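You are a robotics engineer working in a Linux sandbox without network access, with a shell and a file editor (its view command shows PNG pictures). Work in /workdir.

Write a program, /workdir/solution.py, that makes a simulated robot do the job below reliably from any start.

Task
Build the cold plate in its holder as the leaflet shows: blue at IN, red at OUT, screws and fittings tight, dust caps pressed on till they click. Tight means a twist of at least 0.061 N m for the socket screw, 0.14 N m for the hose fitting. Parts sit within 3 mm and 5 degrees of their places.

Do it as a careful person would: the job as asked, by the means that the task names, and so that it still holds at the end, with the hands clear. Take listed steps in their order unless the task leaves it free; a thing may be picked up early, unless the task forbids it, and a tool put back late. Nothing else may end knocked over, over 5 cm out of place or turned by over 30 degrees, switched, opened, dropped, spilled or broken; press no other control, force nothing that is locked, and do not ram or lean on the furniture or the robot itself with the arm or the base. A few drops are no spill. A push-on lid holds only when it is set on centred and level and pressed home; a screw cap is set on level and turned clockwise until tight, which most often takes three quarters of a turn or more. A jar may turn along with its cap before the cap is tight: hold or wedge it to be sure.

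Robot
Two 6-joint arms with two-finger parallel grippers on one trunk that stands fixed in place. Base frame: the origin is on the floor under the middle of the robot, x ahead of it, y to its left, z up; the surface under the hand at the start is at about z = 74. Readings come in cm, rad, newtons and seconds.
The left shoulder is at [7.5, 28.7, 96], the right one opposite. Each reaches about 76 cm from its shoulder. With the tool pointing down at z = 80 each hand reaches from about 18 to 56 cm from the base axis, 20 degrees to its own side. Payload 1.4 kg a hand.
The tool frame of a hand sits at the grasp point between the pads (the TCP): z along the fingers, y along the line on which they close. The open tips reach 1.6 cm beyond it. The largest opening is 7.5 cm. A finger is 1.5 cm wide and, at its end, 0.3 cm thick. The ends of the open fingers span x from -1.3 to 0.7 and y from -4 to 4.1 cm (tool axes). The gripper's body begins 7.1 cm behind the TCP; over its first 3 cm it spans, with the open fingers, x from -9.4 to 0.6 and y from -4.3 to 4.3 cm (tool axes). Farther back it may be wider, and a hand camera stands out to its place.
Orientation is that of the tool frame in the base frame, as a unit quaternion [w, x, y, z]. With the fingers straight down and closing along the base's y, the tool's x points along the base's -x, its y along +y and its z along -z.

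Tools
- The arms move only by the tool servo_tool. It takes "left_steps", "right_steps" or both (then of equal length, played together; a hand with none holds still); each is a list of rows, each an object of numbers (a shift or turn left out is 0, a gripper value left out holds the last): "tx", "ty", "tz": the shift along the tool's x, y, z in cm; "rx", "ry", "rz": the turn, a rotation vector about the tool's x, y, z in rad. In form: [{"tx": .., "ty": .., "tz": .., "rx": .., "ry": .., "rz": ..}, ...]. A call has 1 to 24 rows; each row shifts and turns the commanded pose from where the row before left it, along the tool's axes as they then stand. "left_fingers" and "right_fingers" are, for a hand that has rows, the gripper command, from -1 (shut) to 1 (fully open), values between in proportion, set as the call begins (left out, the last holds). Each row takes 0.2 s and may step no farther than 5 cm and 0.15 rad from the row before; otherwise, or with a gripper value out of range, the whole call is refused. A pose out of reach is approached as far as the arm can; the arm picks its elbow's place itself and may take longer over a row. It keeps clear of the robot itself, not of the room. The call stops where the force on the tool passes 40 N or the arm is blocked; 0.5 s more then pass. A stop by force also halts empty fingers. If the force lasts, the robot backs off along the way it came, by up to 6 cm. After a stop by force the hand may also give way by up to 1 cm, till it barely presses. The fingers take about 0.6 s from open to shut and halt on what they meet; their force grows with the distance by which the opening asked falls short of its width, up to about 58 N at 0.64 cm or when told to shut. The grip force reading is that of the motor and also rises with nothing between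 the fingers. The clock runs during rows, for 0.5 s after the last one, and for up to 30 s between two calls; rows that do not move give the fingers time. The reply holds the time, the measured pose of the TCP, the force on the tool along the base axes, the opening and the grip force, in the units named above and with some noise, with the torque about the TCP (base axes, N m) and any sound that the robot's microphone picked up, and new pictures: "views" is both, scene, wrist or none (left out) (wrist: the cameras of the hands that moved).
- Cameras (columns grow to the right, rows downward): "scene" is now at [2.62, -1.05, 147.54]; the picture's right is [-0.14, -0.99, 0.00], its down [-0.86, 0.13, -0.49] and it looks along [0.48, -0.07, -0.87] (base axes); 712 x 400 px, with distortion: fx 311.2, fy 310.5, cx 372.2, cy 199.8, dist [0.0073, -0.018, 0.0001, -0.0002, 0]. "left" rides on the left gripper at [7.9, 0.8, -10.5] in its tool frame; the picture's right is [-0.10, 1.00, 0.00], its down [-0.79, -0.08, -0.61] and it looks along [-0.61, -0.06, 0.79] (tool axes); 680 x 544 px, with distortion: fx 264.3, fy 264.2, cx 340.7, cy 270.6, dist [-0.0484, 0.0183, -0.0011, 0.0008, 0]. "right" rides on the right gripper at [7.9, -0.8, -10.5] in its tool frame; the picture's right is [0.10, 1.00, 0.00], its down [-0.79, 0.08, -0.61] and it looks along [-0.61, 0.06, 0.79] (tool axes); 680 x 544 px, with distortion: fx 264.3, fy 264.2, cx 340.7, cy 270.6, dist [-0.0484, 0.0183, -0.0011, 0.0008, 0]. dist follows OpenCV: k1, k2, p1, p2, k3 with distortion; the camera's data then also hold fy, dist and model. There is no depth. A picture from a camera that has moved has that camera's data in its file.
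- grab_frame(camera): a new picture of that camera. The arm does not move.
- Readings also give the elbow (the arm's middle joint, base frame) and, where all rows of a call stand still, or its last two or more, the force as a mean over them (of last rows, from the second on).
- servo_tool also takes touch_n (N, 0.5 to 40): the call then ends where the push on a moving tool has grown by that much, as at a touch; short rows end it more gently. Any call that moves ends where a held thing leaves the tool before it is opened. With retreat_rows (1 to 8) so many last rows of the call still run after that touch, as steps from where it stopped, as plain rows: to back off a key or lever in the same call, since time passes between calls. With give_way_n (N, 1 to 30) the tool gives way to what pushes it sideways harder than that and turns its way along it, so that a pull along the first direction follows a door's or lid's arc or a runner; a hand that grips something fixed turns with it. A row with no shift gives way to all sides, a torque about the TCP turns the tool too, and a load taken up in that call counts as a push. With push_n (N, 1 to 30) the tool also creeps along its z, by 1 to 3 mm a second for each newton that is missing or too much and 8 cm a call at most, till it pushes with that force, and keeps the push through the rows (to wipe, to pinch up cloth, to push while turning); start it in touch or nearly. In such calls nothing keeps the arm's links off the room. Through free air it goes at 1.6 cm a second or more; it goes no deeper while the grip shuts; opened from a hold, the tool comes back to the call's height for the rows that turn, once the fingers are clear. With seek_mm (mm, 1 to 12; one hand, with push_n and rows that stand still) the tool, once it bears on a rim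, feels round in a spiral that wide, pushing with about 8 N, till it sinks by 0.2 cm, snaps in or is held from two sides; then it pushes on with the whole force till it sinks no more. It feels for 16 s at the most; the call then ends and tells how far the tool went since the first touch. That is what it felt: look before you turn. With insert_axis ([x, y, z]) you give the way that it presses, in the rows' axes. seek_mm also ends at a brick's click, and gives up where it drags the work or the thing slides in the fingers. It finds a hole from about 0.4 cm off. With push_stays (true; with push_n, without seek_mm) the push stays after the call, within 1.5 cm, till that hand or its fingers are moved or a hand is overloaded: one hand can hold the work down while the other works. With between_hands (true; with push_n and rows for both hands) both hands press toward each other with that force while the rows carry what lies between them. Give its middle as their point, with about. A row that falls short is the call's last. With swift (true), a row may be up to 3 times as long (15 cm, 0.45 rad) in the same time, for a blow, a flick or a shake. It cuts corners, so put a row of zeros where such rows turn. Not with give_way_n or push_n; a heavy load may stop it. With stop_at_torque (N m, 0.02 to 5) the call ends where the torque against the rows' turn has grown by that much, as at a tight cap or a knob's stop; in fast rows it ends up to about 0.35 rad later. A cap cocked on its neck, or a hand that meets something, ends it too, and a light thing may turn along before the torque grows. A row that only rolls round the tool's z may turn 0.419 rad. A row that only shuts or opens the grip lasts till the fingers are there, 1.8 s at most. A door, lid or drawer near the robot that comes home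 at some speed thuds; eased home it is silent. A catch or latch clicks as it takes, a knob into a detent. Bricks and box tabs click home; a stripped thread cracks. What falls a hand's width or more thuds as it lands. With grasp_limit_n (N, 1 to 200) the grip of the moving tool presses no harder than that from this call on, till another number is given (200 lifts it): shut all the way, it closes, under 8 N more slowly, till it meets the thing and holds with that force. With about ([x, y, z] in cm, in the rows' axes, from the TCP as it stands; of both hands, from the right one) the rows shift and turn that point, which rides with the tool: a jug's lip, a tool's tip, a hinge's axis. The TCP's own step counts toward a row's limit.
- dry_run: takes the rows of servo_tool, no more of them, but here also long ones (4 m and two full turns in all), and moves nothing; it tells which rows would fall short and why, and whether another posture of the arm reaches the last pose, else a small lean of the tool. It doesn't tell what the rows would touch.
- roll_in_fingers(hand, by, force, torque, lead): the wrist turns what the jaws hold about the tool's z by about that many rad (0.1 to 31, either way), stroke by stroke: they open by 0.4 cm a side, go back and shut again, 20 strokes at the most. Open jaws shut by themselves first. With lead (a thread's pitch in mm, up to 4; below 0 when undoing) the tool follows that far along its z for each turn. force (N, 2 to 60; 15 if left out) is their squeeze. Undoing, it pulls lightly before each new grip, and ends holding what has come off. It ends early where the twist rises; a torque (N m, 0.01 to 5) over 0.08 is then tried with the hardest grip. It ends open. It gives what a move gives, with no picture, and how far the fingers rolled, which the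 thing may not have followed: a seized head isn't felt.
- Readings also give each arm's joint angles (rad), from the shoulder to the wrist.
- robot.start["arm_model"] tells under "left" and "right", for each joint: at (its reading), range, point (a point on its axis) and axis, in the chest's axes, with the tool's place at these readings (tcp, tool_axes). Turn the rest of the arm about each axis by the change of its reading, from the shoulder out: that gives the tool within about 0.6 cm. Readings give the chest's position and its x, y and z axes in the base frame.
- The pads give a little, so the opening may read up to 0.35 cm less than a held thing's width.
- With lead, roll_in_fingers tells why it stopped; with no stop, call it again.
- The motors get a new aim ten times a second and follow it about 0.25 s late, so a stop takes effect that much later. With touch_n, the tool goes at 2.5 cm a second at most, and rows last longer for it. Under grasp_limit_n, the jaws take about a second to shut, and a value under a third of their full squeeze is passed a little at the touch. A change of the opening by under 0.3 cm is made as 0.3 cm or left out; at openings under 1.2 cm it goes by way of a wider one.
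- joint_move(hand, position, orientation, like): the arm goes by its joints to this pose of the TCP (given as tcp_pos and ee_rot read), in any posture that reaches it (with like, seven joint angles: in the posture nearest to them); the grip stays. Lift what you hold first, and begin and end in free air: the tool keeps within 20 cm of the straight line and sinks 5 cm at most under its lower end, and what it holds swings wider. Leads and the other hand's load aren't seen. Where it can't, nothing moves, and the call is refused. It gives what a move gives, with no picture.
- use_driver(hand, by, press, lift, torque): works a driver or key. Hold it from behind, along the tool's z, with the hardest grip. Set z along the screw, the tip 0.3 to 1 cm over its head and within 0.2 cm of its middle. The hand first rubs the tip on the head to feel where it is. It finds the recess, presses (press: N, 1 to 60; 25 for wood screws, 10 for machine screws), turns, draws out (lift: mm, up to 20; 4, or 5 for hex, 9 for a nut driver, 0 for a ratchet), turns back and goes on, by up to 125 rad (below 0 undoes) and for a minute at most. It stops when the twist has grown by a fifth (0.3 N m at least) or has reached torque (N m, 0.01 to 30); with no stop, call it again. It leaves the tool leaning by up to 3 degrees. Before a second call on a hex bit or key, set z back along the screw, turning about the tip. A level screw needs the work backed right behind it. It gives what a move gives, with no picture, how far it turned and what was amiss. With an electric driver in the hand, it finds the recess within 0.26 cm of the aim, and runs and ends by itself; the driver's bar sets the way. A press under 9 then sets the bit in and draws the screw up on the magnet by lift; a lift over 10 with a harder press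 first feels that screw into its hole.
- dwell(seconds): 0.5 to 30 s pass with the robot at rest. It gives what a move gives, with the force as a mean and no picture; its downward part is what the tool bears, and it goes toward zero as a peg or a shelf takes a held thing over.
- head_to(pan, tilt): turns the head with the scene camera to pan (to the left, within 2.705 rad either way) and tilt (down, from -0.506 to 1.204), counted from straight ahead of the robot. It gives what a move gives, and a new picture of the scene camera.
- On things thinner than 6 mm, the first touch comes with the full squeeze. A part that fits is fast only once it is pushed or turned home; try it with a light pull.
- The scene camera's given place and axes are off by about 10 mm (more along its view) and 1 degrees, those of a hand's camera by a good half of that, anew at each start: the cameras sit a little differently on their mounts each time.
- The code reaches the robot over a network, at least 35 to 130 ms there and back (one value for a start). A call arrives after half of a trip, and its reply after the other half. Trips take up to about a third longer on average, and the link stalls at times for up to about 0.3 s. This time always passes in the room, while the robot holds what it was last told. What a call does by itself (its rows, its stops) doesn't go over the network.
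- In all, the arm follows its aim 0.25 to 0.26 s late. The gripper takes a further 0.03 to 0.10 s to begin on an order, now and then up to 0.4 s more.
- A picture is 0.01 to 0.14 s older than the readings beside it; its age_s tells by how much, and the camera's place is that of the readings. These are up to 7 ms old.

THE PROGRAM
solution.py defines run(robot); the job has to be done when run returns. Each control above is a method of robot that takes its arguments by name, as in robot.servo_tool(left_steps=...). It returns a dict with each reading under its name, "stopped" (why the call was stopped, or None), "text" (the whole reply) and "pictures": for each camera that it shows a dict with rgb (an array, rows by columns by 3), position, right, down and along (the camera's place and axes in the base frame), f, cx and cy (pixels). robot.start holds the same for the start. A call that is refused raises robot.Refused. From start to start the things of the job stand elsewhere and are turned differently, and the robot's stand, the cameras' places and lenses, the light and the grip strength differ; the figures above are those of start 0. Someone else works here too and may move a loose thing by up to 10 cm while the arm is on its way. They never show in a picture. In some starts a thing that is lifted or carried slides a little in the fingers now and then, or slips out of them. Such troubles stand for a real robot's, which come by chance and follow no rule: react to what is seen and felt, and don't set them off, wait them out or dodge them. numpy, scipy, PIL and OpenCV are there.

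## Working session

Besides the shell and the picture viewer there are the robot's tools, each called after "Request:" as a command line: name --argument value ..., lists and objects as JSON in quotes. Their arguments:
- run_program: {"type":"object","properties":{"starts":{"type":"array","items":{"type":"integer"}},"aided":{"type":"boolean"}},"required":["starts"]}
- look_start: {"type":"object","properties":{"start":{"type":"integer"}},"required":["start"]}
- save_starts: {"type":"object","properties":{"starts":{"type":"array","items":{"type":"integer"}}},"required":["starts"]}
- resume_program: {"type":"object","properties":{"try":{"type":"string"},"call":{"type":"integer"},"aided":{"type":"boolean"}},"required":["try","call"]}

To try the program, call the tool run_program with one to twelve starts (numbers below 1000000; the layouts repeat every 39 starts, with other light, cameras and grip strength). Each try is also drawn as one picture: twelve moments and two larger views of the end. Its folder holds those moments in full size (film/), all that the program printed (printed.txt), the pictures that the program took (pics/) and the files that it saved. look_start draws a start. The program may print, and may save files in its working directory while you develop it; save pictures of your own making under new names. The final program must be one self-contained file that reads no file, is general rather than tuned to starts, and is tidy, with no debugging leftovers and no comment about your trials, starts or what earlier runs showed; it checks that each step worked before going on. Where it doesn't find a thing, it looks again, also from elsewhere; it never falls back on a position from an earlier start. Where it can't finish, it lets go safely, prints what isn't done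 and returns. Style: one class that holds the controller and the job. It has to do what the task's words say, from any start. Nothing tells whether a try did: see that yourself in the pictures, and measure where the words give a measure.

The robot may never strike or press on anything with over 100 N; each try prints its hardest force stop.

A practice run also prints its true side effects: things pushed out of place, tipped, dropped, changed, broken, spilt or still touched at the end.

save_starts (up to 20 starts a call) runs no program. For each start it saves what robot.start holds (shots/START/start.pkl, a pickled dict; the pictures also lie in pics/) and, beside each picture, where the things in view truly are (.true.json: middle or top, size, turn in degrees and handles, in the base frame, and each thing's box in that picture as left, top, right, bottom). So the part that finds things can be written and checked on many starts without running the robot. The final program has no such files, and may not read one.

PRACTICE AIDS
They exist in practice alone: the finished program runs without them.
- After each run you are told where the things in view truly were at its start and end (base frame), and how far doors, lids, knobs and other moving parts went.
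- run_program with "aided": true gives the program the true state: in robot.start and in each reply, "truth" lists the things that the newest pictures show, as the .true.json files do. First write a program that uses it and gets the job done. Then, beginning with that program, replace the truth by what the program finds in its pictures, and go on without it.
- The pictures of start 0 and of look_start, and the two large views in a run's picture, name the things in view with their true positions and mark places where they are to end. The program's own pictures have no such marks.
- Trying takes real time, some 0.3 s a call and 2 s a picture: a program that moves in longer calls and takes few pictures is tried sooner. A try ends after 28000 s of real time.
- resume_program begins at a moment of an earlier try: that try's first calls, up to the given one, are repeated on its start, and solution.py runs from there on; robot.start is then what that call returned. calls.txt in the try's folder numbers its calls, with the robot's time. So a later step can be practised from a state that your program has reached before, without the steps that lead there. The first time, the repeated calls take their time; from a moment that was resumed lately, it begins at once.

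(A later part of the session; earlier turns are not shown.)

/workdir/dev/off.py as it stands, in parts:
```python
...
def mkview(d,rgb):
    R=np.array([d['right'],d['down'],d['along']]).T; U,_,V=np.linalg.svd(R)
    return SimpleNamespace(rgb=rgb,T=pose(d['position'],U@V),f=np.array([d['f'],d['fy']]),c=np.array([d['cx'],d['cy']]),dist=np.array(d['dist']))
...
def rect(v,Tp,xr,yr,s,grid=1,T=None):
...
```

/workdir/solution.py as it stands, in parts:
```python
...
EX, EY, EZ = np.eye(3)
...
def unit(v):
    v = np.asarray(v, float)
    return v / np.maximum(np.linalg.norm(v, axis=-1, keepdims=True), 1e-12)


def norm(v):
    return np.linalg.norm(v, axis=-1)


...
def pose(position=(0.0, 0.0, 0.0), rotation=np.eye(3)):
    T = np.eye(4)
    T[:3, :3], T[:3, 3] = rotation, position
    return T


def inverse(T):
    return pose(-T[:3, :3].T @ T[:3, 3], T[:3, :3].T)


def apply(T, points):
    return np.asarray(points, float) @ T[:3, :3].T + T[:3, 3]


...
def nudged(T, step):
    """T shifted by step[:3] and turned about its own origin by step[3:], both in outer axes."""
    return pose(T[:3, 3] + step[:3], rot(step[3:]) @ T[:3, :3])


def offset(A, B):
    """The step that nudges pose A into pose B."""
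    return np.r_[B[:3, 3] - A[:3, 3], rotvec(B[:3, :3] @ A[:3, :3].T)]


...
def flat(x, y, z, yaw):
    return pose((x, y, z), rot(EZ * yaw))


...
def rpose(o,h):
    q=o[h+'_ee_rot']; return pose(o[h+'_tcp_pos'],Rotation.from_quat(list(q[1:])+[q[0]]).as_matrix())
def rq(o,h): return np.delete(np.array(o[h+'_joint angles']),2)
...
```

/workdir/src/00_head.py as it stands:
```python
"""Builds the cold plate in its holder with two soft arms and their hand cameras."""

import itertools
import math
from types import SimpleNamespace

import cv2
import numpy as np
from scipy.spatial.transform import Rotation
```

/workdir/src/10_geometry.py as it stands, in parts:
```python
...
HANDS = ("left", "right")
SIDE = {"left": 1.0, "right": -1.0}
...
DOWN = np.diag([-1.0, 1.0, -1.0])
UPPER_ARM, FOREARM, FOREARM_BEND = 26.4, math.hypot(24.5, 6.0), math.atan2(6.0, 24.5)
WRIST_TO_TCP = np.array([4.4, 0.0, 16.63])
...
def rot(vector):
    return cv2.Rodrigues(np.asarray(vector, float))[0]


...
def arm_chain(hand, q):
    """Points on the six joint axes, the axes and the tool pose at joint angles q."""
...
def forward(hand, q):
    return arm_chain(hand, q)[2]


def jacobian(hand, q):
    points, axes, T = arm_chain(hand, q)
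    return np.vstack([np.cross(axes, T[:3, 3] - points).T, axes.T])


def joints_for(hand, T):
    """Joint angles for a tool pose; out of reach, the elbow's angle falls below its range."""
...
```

```bash
cd /workdir
cat > src/20_vision.py <<'E'
# ----------------------------------------------------------------------------------------------
# Cameras, and fitting the edges of a known shape to pictures
# ----------------------------------------------------------------------------------------------

# Colour directions in which the inside of an edge differs from its outside; ANY takes any change.
ANY = (0.0, 0.0, 0.0)
DARK = (-0.58, -0.58, -0.58)
YELLOW = (0.5, 0.5, -1.0)
RED = (1.0, -1.0, 0.0)
BLUE = (-1.0, 0.0, 1.0)
GREEN = (-1.0, 1.0, 0.0)
COPPER = (1.0, -0.7, -0.3)


def project(view, points):
    X = (np.asarray(points, float) - view.T[:3, 3]) @ view.T[:3, :3]
    depth = np.maximum(X[..., 2], 1e-3)
    x, y = X[..., 0] / depth, X[..., 1] / depth
    k1, k2, p1, p2, _ = view.dist
    r = np.minimum(x * x + y * y, 3.2)
    gain = 1 + r * (k1 + r * k2)
    u = x * gain + 2 * p1 * x * y + p2 * (r + 2 * x * x)
    v = y * gain + 2 * p2 * x * y + p1 * (r + 2 * y * y)
    return np.where((r < 3.2)[..., None], np.stack([u, v], -1) * view.f + view.c, -999.0)


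def rays(view, pixels):
    K = np.array([[view.f[0], 0, view.c[0]], [0, view.f[1], view.c[1]], [0, 0, 1]])
    xy = cv2.undistortPoints(np.asarray(pixels, float).reshape(-1, 1, 2), K, view.dist)[:, 0]
    return unit(np.c_[xy, np.ones(len(xy))] @ view.T[:3, :3].T)


def sample(image, pixels, outside=0):
    pixels = np.asarray(pixels, np.float32)
    grid = pixels if pixels.ndim == 3 else pixels[None]
    values = cv2.remap(image, grid[..., 0], grid[..., 1], cv2.INTER_LINEAR, borderValue=(outside,) * 3)
    return values if pixels.ndim == 3 else values[0]


def edge(points, tangents, outward, tint):
    """Edge samples, one a row: place, direction, a vector toward the outside, colour direction."""
    return np.hstack(np.broadcast_arrays(points, tangents, outward, np.asarray(tint, float)))


def line_edge(a, b, outward, tint, spacing=0.2, trim=0.12):
    a, b = np.asarray(a, float), np.asarray(b, float)
    length = norm(b - a)
    count = max(1, round((length - 2 * trim) / spacing))
    along = trim + (np.arange(count) + 0.5) / count * (length - 2 * trim)
    return edge(a + along[:, None] * unit(b - a), unit(b - a), outward, tint)


def ring_edge(centre, radius, tint, count=16):
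    angles = (np.arange(count) + 0.5) * 2 * math.pi / count
    out = np.c_[np.cos(angles), np.sin(angles), np.zeros(count)]
    return edge(np.asarray(centre, float) + radius * out, np.cross(EZ, out), out, tint)


def sides(half):
    """The four sides of a rectangle: outward direction and both ends."""
    for n, t, a, b in ((EX, EY, *half), (-EX, EY, *half), (EY, EX, *half[::-1]), (-EY, EX, *half[::-1])):
        yield n, n * a - t * b, n * a + t * b


def patch_edge(centre, half, tint, spacing=0.2):
    return np.vstack([line_edge(a + centre, b + centre, n, tint, spacing) for n, a, b in sides(half)])


def measure_edges(view, T, edges, reach):
    """Looks across each projected edge sample for the picture's edge.

    Gives the samples' pixel shifts per step of the pose, the shifts found, and the edges' contrast.
    """
    R = T[:3, :3]
    points = apply(T, edges[:, :3])
    across = unit(np.cross(points - view.T[:3, 3], edges[:, 3:6] @ R.T))
    across *= np.sign(np.sum(across * (edges[:, 6:9] @ R.T), 1))[:, None]
    pixels = project(view, points)
    along = unit(project(view, points + 0.01 * edges[:, 3:6] @ R.T) - pixels)
    normal = along[:, ::-1] * (1, -1)
    gain = np.sum(normal * (project(view, points + 0.01 * across) - pixels), 1) / 0.01
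    normal *= np.sign(gain)[:, None]
    seen = sample(view.hidden, pixels, 255) == 0
    if not seen.any():
        return np.zeros((0, 6)), np.zeros(0), np.zeros(0), seen
    slope = across[seen] * np.abs(gain[seen, None])
    rows = np.hstack([slope, np.cross(points[seen] - T[:3, 3], slope)])
    steps = np.arange(-2 * reach - 3, 2 * reach + 4) / 2
    strip = pixels[seen, None] + normal[seen, None] * steps[:, None]
    profile = sum(sample(view.image, strip + k * along[seen, None]) for k in (-1, 0, 1)) / 3
    change = profile[:, :-4] - profile[:, 4:]
    tint = edges[seen, None, 9:]
    contrast = np.where(np.any(tint, 2), np.sum(change * tint, 2), norm(change))
    before, here, after = contrast[:, :-2], contrast[:, 1:-1], contrast[:, 2:]
    steps = steps[3:-3]
    peaks = np.where((here >= before) & (here > after), np.maximum(here, 0), 0)
    best = (np.arange(len(rows)), np.argmax(peaks * np.exp(-(steps / reach) ** 2), 1))
    curve = np.minimum(before[best] - 2 * here[best] + after[best], -1e-6)
    shift = steps[best[1]] + np.clip(0.25 * (before[best] - after[best]) / curve, -0.25, 0.25)
    return rows, shift, peaks[best], seen


def fit_pose(views, T, outline, spread, reaches=(6, 3, 2), basis=np.eye(6)):
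    """Refines pose T of a shape against the views.

    outline(eye) gives the shape's edges as seen from a point in its own frame. The pose may change
    along the columns of basis, by about spread each.
    """
    start, belief = T, np.diag(1 / np.square(spread))
    reduce = np.linalg.pinv(basis)
    for reach in reaches:
        found = [measure_edges(v, T, outline(apply(inverse(T), v.T[:3, 3])), reach) for v in views]
        rows, shift, contrast = (np.concatenate([f[k] for f in found]) for k in range(3))
        rows, trust = rows @ basis, np.clip(contrast / 0.1 - 0.15, 0, 1)
        moved, step = reduce @ offset(start, T), np.zeros(basis.shape[1])
        for scale in np.geomspace(reach, max(0.5, reach / 6), 5):
            weight = trust / (1 + ((shift - rows @ step) / scale) ** 2) ** 2 / max(scale, 0.7) ** 2
            info = rows.T @ (rows * weight[:, None])
            step = np.linalg.solve(info + belief, rows.T @ (weight * shift) - belief @ moved)
        T = nudged(T, basis @ step)
    match = trust * np.exp(-0.5 * ((shift - rows @ step) / 0.8) ** 2)
    return SimpleNamespace(T=T, info=info, count=len(match), score=float(match.sum() / max(len(match), 1)))


E
cat >> dev/off.py <<'E'
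exec(open('/workdir/src/20_vision.py').read())
def prep(v):
    v.image=v.rgb.astype(np.float32)/200; v.hidden=np.zeros(v.rgb.shape[:2],np.uint8); v.hidden[:3]=v.hidden[-3:]=255; v.hidden[:,:3]=v.hidden[:,-3:]=255
    return v
def draw(v,T,outline,sc=3,pad=15,im=None,size=None):
    e=outline(apply(inverse(T),v.T[:3,3])); uv=project(v,apply(T,e[:,:3])); r,s,c,seen=measure_edges(v,T,e,2)
    ok=(uv>=0).all(1)&(uv<v.rgb.shape[1::-1]).all(1)
    lo=np.maximum(uv[ok].min(0)-pad,0).astype(int);hi=(uv[ok].max(0)+pad).astype(int)
    if size: sc=min(size[0]/(hi[0]-lo[0]),size[1]/(hi[1]-lo[1]))
    im=cv2.resize(v.rgb[lo[1]:hi[1],lo[0]:hi[0],::-1],None,fx=sc,fy=sc,interpolation=cv2.INTER_CUBIC)
    good=np.zeros(len(e),int);good[seen]=1+((np.abs(s)<.8)&(c>.04))
    for p,g in zip(uv,good): cv2.circle(im,tuple(int(x) for x in ((p-lo+.5)*sc-.5)*16),14,[(255,255,0),(255,0,255),(0,255,0)][g],-1,cv2.LINE_AA,4)
    return im
def tile(ims,cols,f):
    h=max(i.shape[0] for i in ims); w=max(i.shape[1] for i in ims)
    M=np.zeros((-(-len(ims)//cols)*h,cols*w,3),np.uint8)
    for k,i in enumerate(ims): M[k//cols*h:k//cols*h+i.shape[0],k%cols*w:k%cols*w+i.shape[1]]=i
    cv2.imwrite(f,M)
E
cat > /tmp/t.py <<'E'
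exec(open('/workdir/dev/off.py').read())
def holder(eye):
    out=[]
    for n,a,b in sides((5.3,8.1)):
        z=0 if (eye-a)@n>0 else .75
        out.append(line_edge(a+EZ*z,b+EZ*z,n,YELLOW,.3,.3))
    return np.vstack(out)
D={}
for s in (0,2,5,8):
    L=pickle.load(open(f'runs/008_start{s}/log.pkl','rb'))
    g=[t for l in L for t in l['truth'] if t['name']=='fibre gasket'][0]['centre']; H=flat(g[0]+11.5,g[1]-18,74,0)
    D[s]=[]
    for l in L:
        if l['name']!='grab_frame': continue
        (h,d),=l['pictures'].items(); v=prep(mkview(d,d['rgb']))
        dark=(v.rgb.max(2)<80).astype(np.uint8); dark[:215]=0; v.hidden|=cv2.dilate(dark,np.ones((7,7)))*255
        f=fit_pose([v],H,holder,[1,1,1,.1,.1,.1],(30,20,10,5,3,2))
        v.hand=h;v.q=rq(l,h);v.tool=rpose(l,h);v.cmd=l['cmd'][h];v.read=v.T;v.T=H@inverse(f.T)@v.T;v.H=H;v.score=f.score;v.count=f.count;v.truth=l['truth'];del v.image
        D[s].append(v)
    print(s,np.array([v.score for v in D[s]]).round(1))
    print(np.array([offset(v.read,v.T)*[1,1,1,57,57,57] for v in D[s][::10]]).round(1))
pickle.dump(D,open('dev/cal.pkl','wb'))
vs=sorted(D[0]+D[2],key=lambda v:-v.score*v.count**2/norm(v.T[:3,3]-v.H[:3,3])*unit(v.T[:3,3]-v.H[:3,3])[2]**2)[:2]
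tile([rect(v,v.H@pose((0,0,.8),np.array([EY,EX,-EZ]).T),(9,-9),(6,-6),50,1) for v in vs],2,'/tmp/a.png')
E
python3 /tmp/t.py
```

```text
0 [0.9 0.9 0.8 0.8 0.8 0.9 0.8 0.9 0.9 0.9 0.9 1.  0.9 1.  1.  0.9 0.9 0.9 0.8 0.8 0.9 0.9 0.9 0.8 0.8 0.8 1.  1.  0.9 0.8 0.8 0.8 0.9 0.9 0.9 0.9 0.8 0.8 0.9 0.9 0.8 0.9 0.9 0.9 0.9 0.8 0.8 0.8 0.8
 0.8 0.9 0.8 0.8 0.9 0.9 0.9 0.9 0.8 0.8 0.8 0.8 0.9 0.9 0.9 0.9 0.9 0.9 0.8 0.9 0.8 0.9 0.8 0.8 0.8 0.8 1.  0.8 0.9 0.9 0.8]
[[-2.1  0.  -1.6 -0.5 -3.1 -1.6]
 [-2.9 -0.6 -1.6 -0.4 -4.8 -1. ]
 [-2.7 -0.7 -0.3  0.7 -3.4 -0.8]
 [-0.9 -1.4  0.3  0.9 -4.   0.8]
 [-1.6 -0.9 -0.2 -0.4 -0.6  0.6]
 [-1.9 -1.2 -1.   0.4 -2.9  1.3]
 [ 2.6 -0.2 -1.3 -0.   6.8  0.8]
 [-2.7 -1.3 -1.5 -0.2 -1.9  1.4]]
2 [0.8 0.8 0.8 0.9 0.7 0.8 0.8 0.8 0.8 0.8 0.9 0.9 0.8 0.9 0.8 0.8 0.9 0.9 0.9 1.  0.9 0.9 0.9 0.9 0.9 0.9 0.9 0.8 0.8 0.9 0.8 0.7 0.9 0.9 0.9 1.  0.8 0.8 0.9 0.9 1.  1.  1.  0.9 0.9 0.9 0.9 0.9 0.9
 0.9 0.8 0.8 0.8 0.8 0.8 0.8 0.8 0.8 0.8 0.8 0.8 0.8 0.8 0.8 0.9 0.8 0.9 0.9 0.9 0.9 0.9 0.9 0.9 0.9 0.9 0.9 0.9 0.9 0.9 0.8]
[[-3.1 -0.1 -2.4  0.2 -7.9 -1.3]
 [-2.8 -0.  -2.4 -0.2 -7.2 -0.8]
 [-1.7 -0.8 -0.8  0.  -6.3 -0.8]
 [-4.6 -1.  -1.1 -1.4 -8.5 -1.1]
 [-2.2  0.8 -0.1 -1.5 -4.6  0.1]
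 [-1.6  0.3 -0.7 -0.5 -3.8  0.7]
 [-1.5  0.3 -1.1 -0.3 -4.1  0.6]
 [-1.9  0.8 -0.1 -1.3 -5.6  0.8]]
5 [0.9 0.8 0.8 0.8 0.9 0.9 0.7 0.9 0.9 0.9 0.8 0.8 0.9 0.8 0.6 1.  0.8 0.8 0.8 0.9 0.9 0.9 0.9 1.  0.9 0.9 1.  1.  0.8 0.7 0.8 0.8 0.9 0.9 0.7 0.9 0.9 0.9 1.  1.  0.9 0.8 0.9 0.9 0.9 0.9 0.7 0.9 0.9
 0.9 0.9 0.9 0.9 0.8 0.7 0.6 0.9 0.9 0.7 0.8 0.6 0.9 0.9 0.6 0.9 0.9 0.9 0.9 0.9 0.8 0.8 0.9 0.9 0.9 1.  0.9 0.7 1.  0.9 0.8]
[[-0.3 -0.3 -2.3  1.  -3.8 -0.4]
 [-0.8 -1.6 -2.5  2.  -6.3  1. ]
 [-0.7 -1.  -1.   1.1 -3.9 -0.8]
 [-0.9 -0.6 -1.9  2.1 -3.8 -0.1]
 [-0.6 -0.  -1.1 -0.5  0.8 -2.1]
 [-0.3 -0.7 -2.  -0.7  0.6 -1.2]
 [-0.4 -0.4 -1.7 -2.6  0.7 -0.5]
 [-0.9  0.5 -1.9 -1.2 -0.3 -2.6]]
8 [0.9 0.9 0.9 0.9 0.9 0.9 1.  0.9 1.  0.9 0.9 0.8 0.9 0.9 0.7 0.9 0.9 0.9 0.9 0.9 0.8 0.9 0.8 0.8 0.8 0.8 0.8 0.9 0.8 0.8 0.9 0.9 0.9 0.9 0.9 0.8 0.9 0.9 0.9 0.9 0.9 0.9 0.9 0.9 0.9 0.9 0.9 0.9 0.9
 0.9 1.  0.9 0.9 0.9 0.9 0.9 0.9 0.9 0.9 0.9 0.9 0.9 0.7 0.9 1.  0.9 0.9 0.9 0.9 0.9 0.9 0.9 0.9 0.9 1.  1.  0.9 0.6 0.8 0.9]
[[-2.5  0.4 -1.   1.  -0.6 -0.2]
 [-0.6  0.9 -0.3  0.   1.5  0.4]
 [-1.3  1.2 -1.3  0.9 -0.3 -0.9]
 [-2.3  0.  -1.2  1.3 -0.7  0.1]
 [-1.4 -1.6  1.  -2.   1.2 -1.7]
 [-1.3 -1.6 -0.6 -2.   1.  -0.4]
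 [-1.8 -0.4 -0.6 -2.1  1.  -1.3]
 [-1.5 -1.7  1.1 -1.8  2.2 -0.7]]
```

View /tmp/a.png

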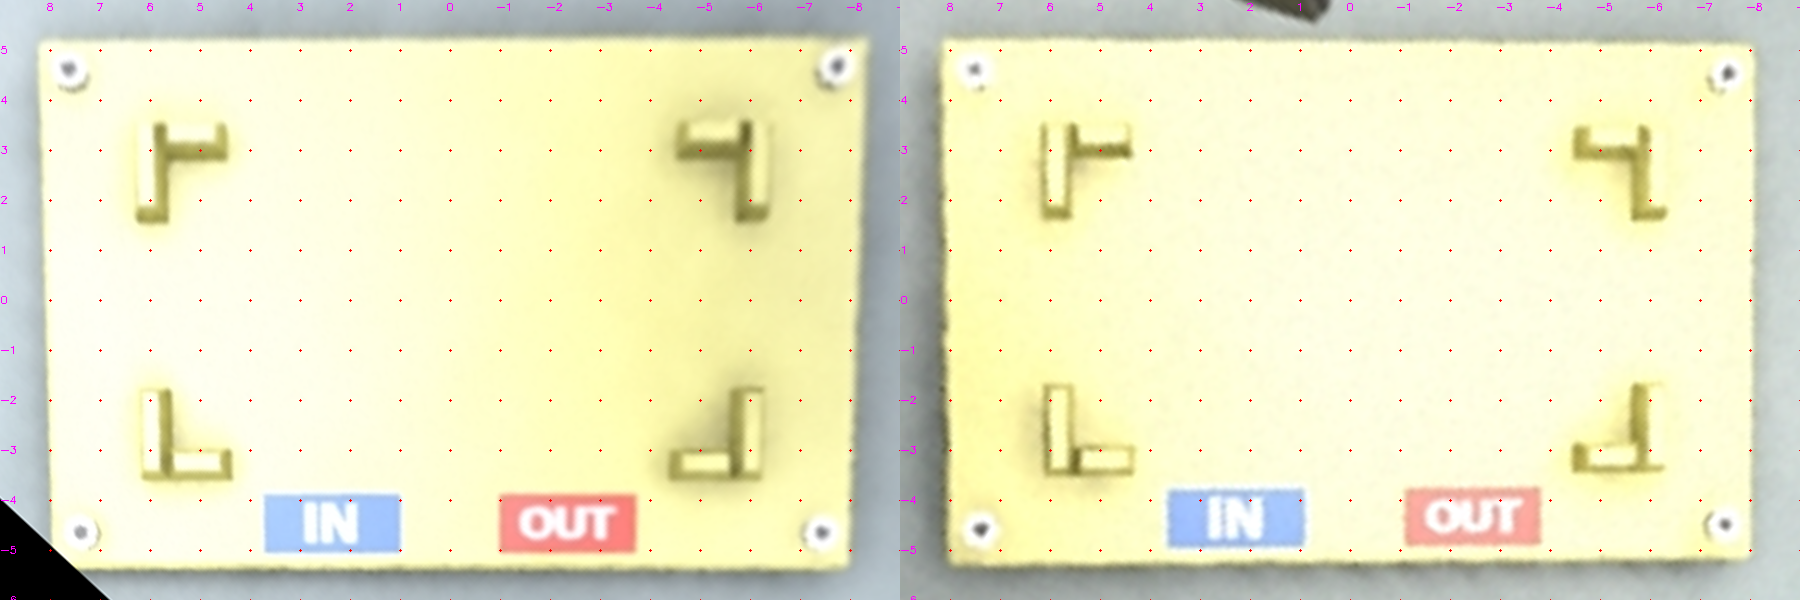

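```bash
cd /workdir && sed -i 's/^YELLOW = .*/YELLOW = (0.7, 0.7, -1.0)/' src/20_vision.py && cat >> dev/off.py <<'E'
def shape_fit(items,fn,p,names,its=4,basis=np.eye(6),spread=[1,1,1,.1,.1,.1],reaches=(4,2,2)):
    """items: list of [views,T]; fn(eye,p)"""
    p=np.array(p,float)
    for it in range(its):
        A=np.eye(len(p))/.1**2;b=np.zeros(len(p));sc=[];res=[]
        for item in items:
            f=fit_pose(item[0],item[1],lambda e:fn(e,p),spread,reaches,basis(item[1]) if callable(basis) else basis); item[1]=T=f.T; sc.append(f.score)
            Js=[];rs=[];ws=[]
            for v in item[0]:
                eye=apply(inverse(T),v.T[:3,3]);e=fn(eye,p);r,s,c,seen=measure_edges(v,T,e,2)
                cols=[]
                for k in range(len(p)):
                    e2=fn(eye,p+1e-5*np.eye(len(p))[k])
                    cols.append((((e2-e)[seen,:3]@T[:3,:3].T)*r[:,:3]).sum(1)/1e-5 if len(e2)==len(e) else 0*s)
                Js.append(np.c_[r@(basis(T) if callable(basis) else basis),np.array(cols).T]);rs.append(s);ws.append(np.clip(c/.1-.15,0,1)/(1+(s/.8)**2)**2/.5)
            J=np.vstack(Js);s=np.concatenate(rs);w=np.concatenate(ws);n=len(spread)
            M=J.T@(J*w[:,None]);g=J.T@(w*s);M[:n,:n]+=np.diag(1/np.square(spread));K=M[n:,:n]@np.linalg.inv(M[:n,:n])
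            A+=M[n:,n:]-K@M[:n,n:];b+=g[n:]-K@g[:n];res.append(np.median(np.abs(s)))
        p+=np.linalg.solve(A,b)*1.3
    print(' '.join(f'{n}={x:.3f}' for n,x in zip(names.split(),p)),'score',np.percentile(sc,[5,50]).round(2),'res',np.median(res).round(3))
    return p
E
cat > /tmp/t.py <<'E'
exec(open('/workdir/dev/off.py').read())
D=pickle.load(open('dev/cal.pkl','rb'))
def holder(eye,p):
    a_,top,zc,lx,ly,la,lb,sx,sy,sz,sr=p
    out=[]
    for n,a,b in sides((a_,8.0)):
        z=0 if (eye-a)@n>0 else zc
        out.append(line_edge(a+EZ*z,b+EZ*z,n,YELLOW,.3,.3))
    out+=[patch_edge((lx,ly,top),(la,lb),BLUE),patch_edge((lx,-ly,top),(la,lb),RED)]
    out+=[ring_edge((i*sx,j*sy,sz),sr,DARK,8) for i in (1,-1) for j in (1,-1)]
    return np.vstack(out)
for s in D:
  for h in HANDS:
    vs=[v for v in D[s] if v.hand==h]
    for v in vs: v.image=v.rgb.astype(np.float32)/200
    items=[[[v],v.H] for v in vs]
    p0=[5.2,.8,.73,-4.35,2.32,.57,1.33,4.5,7.3,.93,.15]
    for it in items: it[1]=fit_pose(it[0],it[1],lambda e:holder(e,p0),[1,1,1,.1,.1,.1],(15,10,6,4)).T
    p=shape_fit(items,holder,p0,'a top zc lx ly la lb sx sy sz sr',5)
    for v,it in zip(vs,items): v.T=v.H@inverse(it[1])@v.T
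vs=[D[0][3],D[2][50],D[5][12],D[8][60]]
tile([draw(v,v.H,lambda e:holder(e,p),size=(800,500)) for v in vs],2,'/tmp/a.png')
for s in D:
    for v in D[s]: del v.image
pickle.dump(D,open('dev/cal.pkl','wb'))
E
time python3 /tmp/t.py
```

```text
a=5.043 top=0.617 zc=0.539 lx=-4.208 ly=2.346 la=0.570 lb=1.370 sx=4.396 sy=7.335 sz=0.804 sr=0.120 score [0.72 0.86] res 0.131
a=5.070 top=0.574 zc=0.473 lx=-4.201 ly=2.343 la=0.570 lb=1.366 sx=4.394 sy=7.322 sz=0.760 sr=0.120 score [0.66 0.91] res 0.12
a=5.074 top=0.481 zc=0.359 lx=-4.203 ly=2.343 la=0.570 lb=1.369 sx=4.393 sy=7.323 sz=0.659 sr=0.116 score [0.78 0.94] res 0.117
a=5.056 top=0.717 zc=0.655 lx=-4.214 ly=2.350 la=0.570 lb=1.370 sx=4.410 sy=7.342 sz=0.912 sr=0.122 score [0.67 0.83] res 0.18
a=5.049 top=0.622 zc=0.531 lx=-4.189 ly=2.341 la=0.570 lb=1.366 sx=4.361 sy=7.332 sz=0.806 sr=0.129 score [0.65 0.8 ] res 0.156
a=5.064 top=0.637 zc=0.573 lx=-4.186 ly=2.348 la=0.570 lb=1.362 sx=4.381 sy=7.326 sz=0.837 sr=0.126 score [0.66 0.83] res 0.146
a=5.066 top=0.595 zc=0.520 lx=-4.204 ly=2.349 la=0.570 lb=1.368 sx=4.399 sy=7.340 sz=0.796 sr=0.119 score [0.68 0.79] res 0.168
a=5.068 top=0.706 zc=0.640 lx=-4.231 ly=2.350 la=0.570 lb=1.370 sx=4.410 sy=7.336 sz=0.903 sr=0.131 score [0.67 0.84] res 0.144
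real	0m27.913s
user	0m26.443s
sys	0m1.531s
```

View /tmp/a.png

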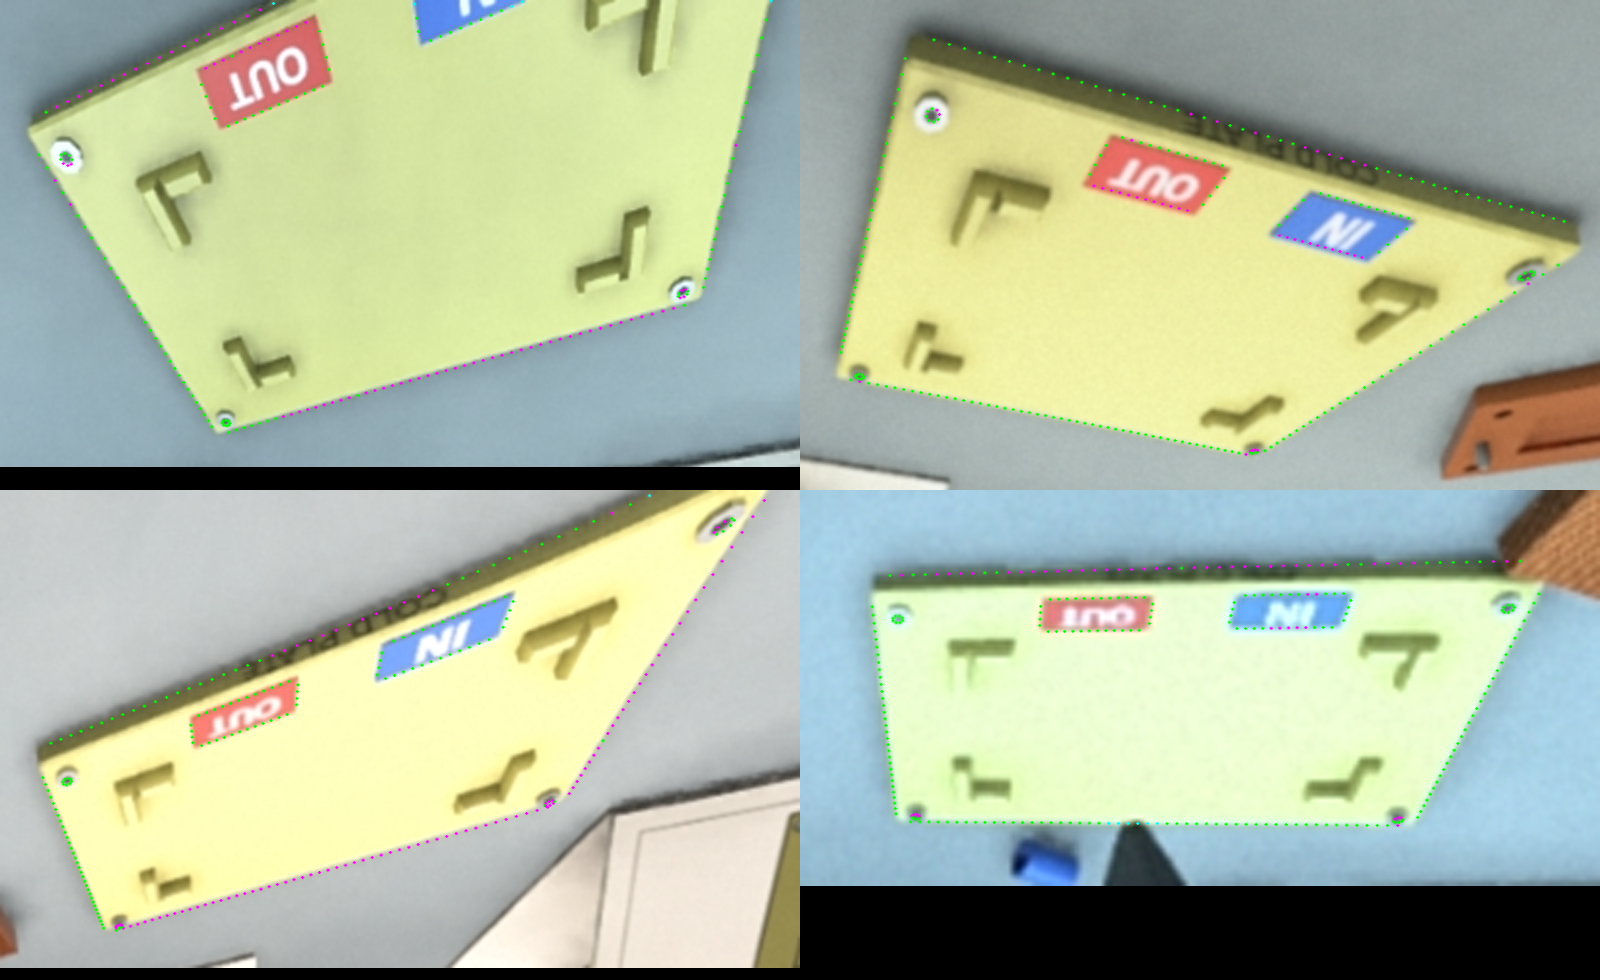

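```bash
cd /workdir && sed -i 's/z=0 if (eye-a)@n>0 else zc/z=zc/; s/a_,top,zc,lx/a_,_,zc,lx/; s/^    out=\[\]/    out=[];top=.8/; s/p0=\[5.2.*/p0=[5.05,.8,.7,-4.2,2.345,.585,1.365,4.4,7.33,.99,.12]/; /^tile/d' /tmp/t.py && python3 /tmp/t.py && cat > dev/kfit.py <<'E'
exec(open('/workdir/dev/off.py').read())
from scipy.optimize import least_squares
D=pickle.load(open('dev/cal.pkl','rb'))
def torque(h,q):
    pts,ax,T=arm_chain(h,q)
    ms=[(1,(pts[1]+pts[2])/2,1.24),(2,(pts[2]+pts[3])/2,.85),(3,(pts[3]+pts[4])/2,.46),(4,pts[4],.35),(5,apply(T,[-4.2,0,-9]),.6)]
    return np.array([sum(m*9.81*np.cross(p-pts[j],-EZ)@ax[j]/100 for k,p,m in ms if k>=j) for j in range(6)])
def mount(h):
    s=SIDE[h]; R=np.array([[-.098*s,.995,0],[-.787,-.078*s,-.612],[-.609,-.06*s,.791]]).T;U,_,V=np.linalg.svd(R)
    return pose((7.9,.8*s,-10.5),U@V)
if __name__=='__main__':
  for s in D:
    for h in HANDS:
        vs=[v for v in D[s] if v.hand==h]
        m=np.array([offset(mount(h),inverse(v.tool)@v.read)*[1,1,1,57,57,57] for v in vs]);print(s,h,'mount',m.mean(0),m.std(0))
        m=np.array([offset(mount(h),inverse(forward(h,v.q))@v.read)*[1,1,1,57,57,57] for v in vs]);print(s,h,'   fk',m.mean(0),m.std(0))
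        if s in(0,):
          for v in vs[5:10]:
            print('   q',((v.q-vs[5].q)*1000).round(),'cam',offset(vs[5].read,v.read)*[1,1,1,57,57,57],'true',offset(vs[5].T,v.T)*[1,1,1,57,57,57])
E
python3 dev/kfit.py
```

```text
a=5.082 top=0.800 zc=0.656 lx=-4.183 ly=2.337 la=0.598 lb=1.366 sx=4.383 sy=7.305 sz=0.984 sr=0.118 score [0.91 0.97] res 0.077
a=5.085 top=0.800 zc=0.662 lx=-4.187 ly=2.338 la=0.593 lb=1.364 sx=4.384 sy=7.303 sz=0.982 sr=0.119 score [0.92 0.98] res 0.078
a=5.079 top=0.800 zc=0.649 lx=-4.194 ly=2.339 la=0.594 lb=1.367 sx=4.388 sy=7.310 sz=0.973 sr=0.118 score [0.93 0.98] res 0.078
a=5.086 top=0.800 zc=0.662 lx=-4.182 ly=2.337 la=0.596 lb=1.364 sx=4.385 sy=7.304 sz=0.982 sr=0.120 score [0.92 0.96] res 0.087
a=5.099 top=0.800 zc=0.666 lx=-4.191 ly=2.335 la=0.603 lb=1.363 sx=4.380 sy=7.307 sz=0.977 sr=0.127 score [0.89 0.95] res 0.082
a=5.118 top=0.800 zc=0.669 lx=-4.204 ly=2.336 la=0.608 lb=1.357 sx=4.391 sy=7.298 sz=0.976 sr=0.125 score [0.9  0.94] res 0.086
a=5.083 top=0.800 zc=0.654 lx=-4.184 ly=2.338 la=0.601 lb=1.363 sx=4.384 sy=7.308 sz=0.983 sr=0.117 score [0.9  0.93] res 0.095
a=5.109 top=0.800 zc=0.671 lx=-4.197 ly=2.336 la=0.611 lb=1.365 sx=4.396 sy=7.303 sz=0.985 sr=0.124 score [0.9  0.94] res 0.096
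0 left mount [ 0.094 -0.096 -0.012  0.04  -0.043 -0.023] [0.09  0.106 0.052 0.098 0.063 0.063]
0 left    fk [ 0.087 -0.099 -0.014  0.053 -0.066 -0.001] [0.101 0.105 0.055 0.087 0.068 0.076]
   q [0. 0. 0. 0. 0. 0.] cam [0. 0. 0. 0. 0. 0.] true [0. 0. 0. 0. 0. 0.]
   q [  1.  32. -19.  10.  -7.  -2.] cam [-0.03  -0.11  -0.8    0.46   1.315 -0.352] true [ 0.007 -0.106 -0.82   0.44   1.456 -0.346]
   q [-13. -10.  15. -18. -14.  -9.] cam [ 0.37   0.33   0.12  -0.982 -0.205 -0.083] true [ 0.528  0.566  0.17  -1.098 -0.166  0.144]
   q [  1.  -2.  19.  -6. -17.  -2.] cam [-0.22  -0.03  -0.22  -0.33   1.115 -0.417] true [-0.203 -0.019 -0.173 -0.417  1.174 -0.438]
   q [-13.  11.  24. -14.  -5. -16.] cam [ 0.33   0.58  -0.86   0.758  1.146 -0.293] true [ 0.519  0.785 -0.857  0.76   1.203 -0.01 ]
0 right mount [-0.033  0.037 -0.011  0.03   0.002  0.07 ] [0.059 0.071 0.042 0.078 0.105 0.076]
0 right    fk [-0.023  0.034 -0.016  0.045  0.014  0.059] [0.061 0.071 0.05  0.106 0.098 0.059]
   q [0. 0. 0. 0. 0. 0.] cam [0. 0. 0. 0. 0. 0.] true [0. 0. 0. 0. 0. 0.]
   q [10. 27. -5. -1.  7. -2.] cam [-0.1    0.36  -0.81  -0.862  0.437  0.458] true [-0.238  0.516 -0.864 -0.939  0.545  0.713]
   q [ -2.  13. -12.  -7.  -3. -14.] cam [ 0.37   0.11  -0.28   0.251 -0.446  0.689] true [ 0.407  0.068 -0.313  0.3   -0.476  0.669]
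   q [  8.  11.   5. -12.  -3.  -2.] cam [-0.08   0.34  -0.54   0.005  0.144  0.561] true [-0.186  0.525 -0.559  0.089  0.204  0.797]
   q [  0.  32. -37.  14.   7.  -9.] cam [ 0.38   0.03  -0.5   -0.686  0.077  0.338] true [ 0.377  0.031 -0.557 -0.733  0.069  0.335]
2 left mount [-0.059 -0.023  0.059  0.039 -0.024 -0.111] [0.092 0.194 0.05  0.068 0.076 0.071]
2 left    fk [-0.063 -0.021  0.062  0.006 -0.007 -0.086] [0.089 0.199 0.052 0.052 0.083 0.088]
2 right mount [ 0.071  0.021 -0.063 -0.017  0.027 -0.011] [0.041 0.086 0.04  0.072 0.079 0.079]
2 right    fk [ 0.066  0.022 -0.063 -0.006  0.039 -0.009] [0.05  0.085 0.041 0.061 0.087 0.063]
5 left mount [-0.079 -0.12   0.095  0.01  -0.032  0.037] [0.066 0.101 0.043 0.06  0.067 0.059]
5 left    fk [-0.08  -0.127  0.091  0.014 -0.045  0.028] [0.068 0.111 0.044 0.066 0.062 0.057]
5 right mount [ 0.066  0.036 -0.065 -0.013 -0.051  0.111] [0.037 0.057 0.035 0.057 0.071 0.08 ]
5 right    fk [ 0.066  0.033 -0.069 -0.009 -0.05   0.113] [0.042 0.053 0.042 0.055 0.068 0.068]
8 left mount [-0.012  0.057  0.056  0.038 -0.054 -0.017] [0.086 0.072 0.041 0.07  0.067 0.058]
8 left    fk [-0.009  0.064  0.056  0.032 -0.052 -0.026] [0.089 0.069 0.051 0.07  0.069 0.051]
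8 right mount [-0.038 -0.026  0.051  0.057 -0.012  0.051] [0.036 0.034 0.031 0.059 0.062 0.052]
8 right    fk [-0.041 -0.024  0.054  0.038 -0.016  0.048] [0.044 0.042 0.032 0.061 0.071 0.054]
```

```bash
cd /workdir
cat > /tmp/t.py <<'E'
exec(open('/workdir/dev/off.py').read())
D=pickle.load(open('dev/cal.pkl','rb'))
E=np.vstack([patch_edge((0,0,.66),(5.095,8),YELLOW,.3),patch_edge((-4.195,2.337,.8),(.6,1.364),BLUE),patch_edge((-4.195,-2.337,.8),(.6,1.364),RED)]+[ring_edge((i*4.39,j*7.303,.98),.122,DARK,8) for i in (1,-1) for j in (1,-1)])
for s in D:
    for v in D[s]:
        v.image=v.rgb.astype(np.float32)/200; f=fit_pose([v],v.H,lambda e:E,[1,1,1,.1,.1,.1],(4,2,2,2)); v.T=v.H@inverse(f.T)@v.T; v.info=f.info; v.score=f.score; del v.image
pickle.dump(D,open('dev/cal.pkl','wb'))
E
python3 /tmp/t.py; cat > dev/kfit2.py <<'E'
__name__='x'
exec(open('/workdir/dev/kfit.py').read())
def chain2(hand,q,dl,dr):
    s = SIDE[hand]
    links = np.array(((6, 30 * s, 96), (2, 0, 0), (0, 0, UPPER_ARM), (24.5, 0, 6), (0, 0, -7.4), (0, 0, 0)))+dl
    turns = q - np.array([0, 0, 1, 1, 1, 0]) * math.pi / 2
    p, R = np.zeros(3), np.eye(3)
    for link, axis, turn,r in zip(links, (-s * EZ, EY, EY, EY, s * EX, s * EZ), turns,dr):
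        p = p + R @ link; R = R @ rot(r)@ rot(axis * turn)
    R = R @ DOWN
    return pose(p + R @ WRIST_TO_TCP, R)
G=dict(H=[.3,.3,.1,.003],mount=[.4]*3+[.015]*3,off=[.04]*6,flex=[.01]*6,lash=[.006]*6,dirn=[.006]*6,gain=[.02]*6,link=[.2]*18,tw=[.01]*18,sin=[.02]*12)
def run(vs,h,use,show=False):
    idx={};n=0
    for k in use: idx[k]=slice(n,n+len(G[k]));n+=len(G[k])
    def get(x,k): return x[idx[k]]*G[k] if k in idx else np.zeros(len(G[k]))
    def errs(x):
        g=lambda k:get(x,k);M=nudged(mount(h),g('mount'));Hh=g('H');out=[];out2=[]
        for v in vs:
            dq=v.qq-qm
            q=v.qq+g('off')+g('flex')*v.tau+g('lash')*np.tanh(v.tau/.03)+g('dirn')*v.dirn+g('gain')*dq+g('sin')[:6]*np.sin(v.qq)+g('sin')[6:]*np.cos(v.qq)
            T=chain2(h,q,g('link').reshape(6,3),g('tw').reshape(6,3))
            T=v.H@inverse(nudged(v.H,np.r_[Hh[:3],0,0,Hh[3]]))@T
            out.append(v.W@offset(T@M@inverse(v.T)@v.H,v.H));out2.append(offset(T,v.T@inverse(M)))
        return np.array(out),np.array(out2)
    r=least_squares(lambda x:np.r_[errs(x)[0].ravel(),x],np.zeros(n),max_nfev=6)
    e=errs(r.x)[1]*[10,10,10,57,57,57]
    print('  ',' '.join(use[3:]).ljust(32),round(r.cost),e.std(0).round(2))
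    if show:
        for k in use: print('       ',k,(get(r.x,k)*(1000 if k not in('H','mount','link') else 1)).round(2))
for s,h in ((0,'left'),(2,'right'),(5,'left')):
        vs=[v for v in D[s] if v.hand==h]
        for v in vs:
            v.qq=(joints_for(h,v.tool)+v.q)/2;v.qq+=np.linalg.pinv(jacobian(h,v.qq)[:3])@(v.tool-forward(h,v.qq))[:3,3]
            v.tau=torque(h,v.q);v.dirn=np.tanh((joints_for(h,v.cmd)-v.qq)/.003)
            v.W=np.linalg.cholesky(np.linalg.inv(np.linalg.inv(v.info)+np.diag([.02]*3+[.001]*3)**2)).T
        qm=np.mean([v.qq for v in vs],0)
        print(s,h)
        b=['H','mount','off']
        run(vs,h,b);run(vs,h,b+['flex']);run(vs,h,b+['flex','lash','dirn'],1);run(vs,h,b+['flex','lash','dirn','gain']);run(vs,h,b+['flex','lash','dirn','link']);run(vs,h,b+['flex','lash','dirn','link','tw','sin'])
E
time python3 dev/kfit2.py
```

```text
0 left
                                    3609 [1.62 1.71 1.96 0.2  0.22 0.23]
   flex                             2747 [1.71 1.28 1.94 0.22 0.3  0.2 ]
   flex lash dirn                   1746 [1.27 1.06 1.74 0.16 0.26 0.15]
        H [ 0.11  0.34  0.97 -0.  ]
        mount [-0.07 -0.94 -0.11  0.01  0.    0.02]
        off [ -5.83 -56.07  21.49 -10.43  -4.65  -5.49]
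        flex [ 0.    2.98  1.05  5.58  0.57 -0.14]
        lash [-0.   -1.26  0.49  0.76  1.84 -1.54]
        dirn [-3.27 -1.49 -0.94 -0.83 -1.65 -2.47]
   flex lash dirn gain              1298 [0.82 0.78 1.44 0.18 0.25 0.25]
   flex lash dirn link              750 [0.61 0.74 1.06 0.17 0.2  0.18]
   flex lash dirn link tw sin       229 [0.34 0.41 0.56 0.11 0.1  0.07]
2 right
                                    2477 [1.45 1.58 1.36 0.17 0.23 0.18]
   flex                             1835 [1.13 1.5  1.28 0.21 0.19 0.17]
   flex lash dirn                   1372 [1.   1.38 1.15 0.19 0.17 0.13]
        H [ 0.71 -0.46  0.4   0.  ]
        mount [ 0.18 -0.15  0.05 -0.01  0.   -0.  ]
        off [ 10.1  -23.07 -20.2  -20.41  36.47 -19.29]
        flex [0.   1.79 5.66 7.71 6.34 0.09]
        lash [-0.   -0.51 -0.44  0.83  2.24  1.03]
        dirn [-2.14 -1.06 -0.54 -0.38 -1.07 -0.33]
   flex lash dirn gain              794 [0.73 0.71 1.01 0.17 0.16 0.2 ]
   flex lash dirn link              562 [0.71 0.64 0.79 0.1  0.16 0.14]
   flex lash dirn link tw sin       347 [0.55 0.48 0.41 0.11 0.14 0.1 ]
5 left
                                    3507 [1.79 2.36 1.35 0.31 0.24 0.2 ]
   flex                             2739 [1.79 1.96 1.43 0.26 0.31 0.2 ]
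   flex lash dirn                   1754 [1.51 1.66 1.26 0.23 0.27 0.14]
        H [ 0.24  0.28  0.66 -0.  ]
        mount [-1.23 -0.25  1.18 -0.   -0.    0.01]
        off [  2.22 -31.9   -3.78 -14.5   10.3  -20.18]
        flex [ 0.    2.12  3.28  5.24  5.44 -0.07]
        lash [ 0.   -0.71 -0.09  1.57 -0.67 -0.81]
        dirn [-3.24 -0.65 -0.    0.14 -1.42 -0.64]
   flex lash dirn gain              671 [0.84 0.74 0.75 0.16 0.19 0.23]
   flex lash dirn link              508 [0.86 0.59 0.78 0.14 0.22 0.13]
   flex lash dirn link tw sin       217 [0.6  0.45 0.59 0.09 0.16 0.09]
real	0m44.858s
user	0m49.331s
sys	0m0.213s
```

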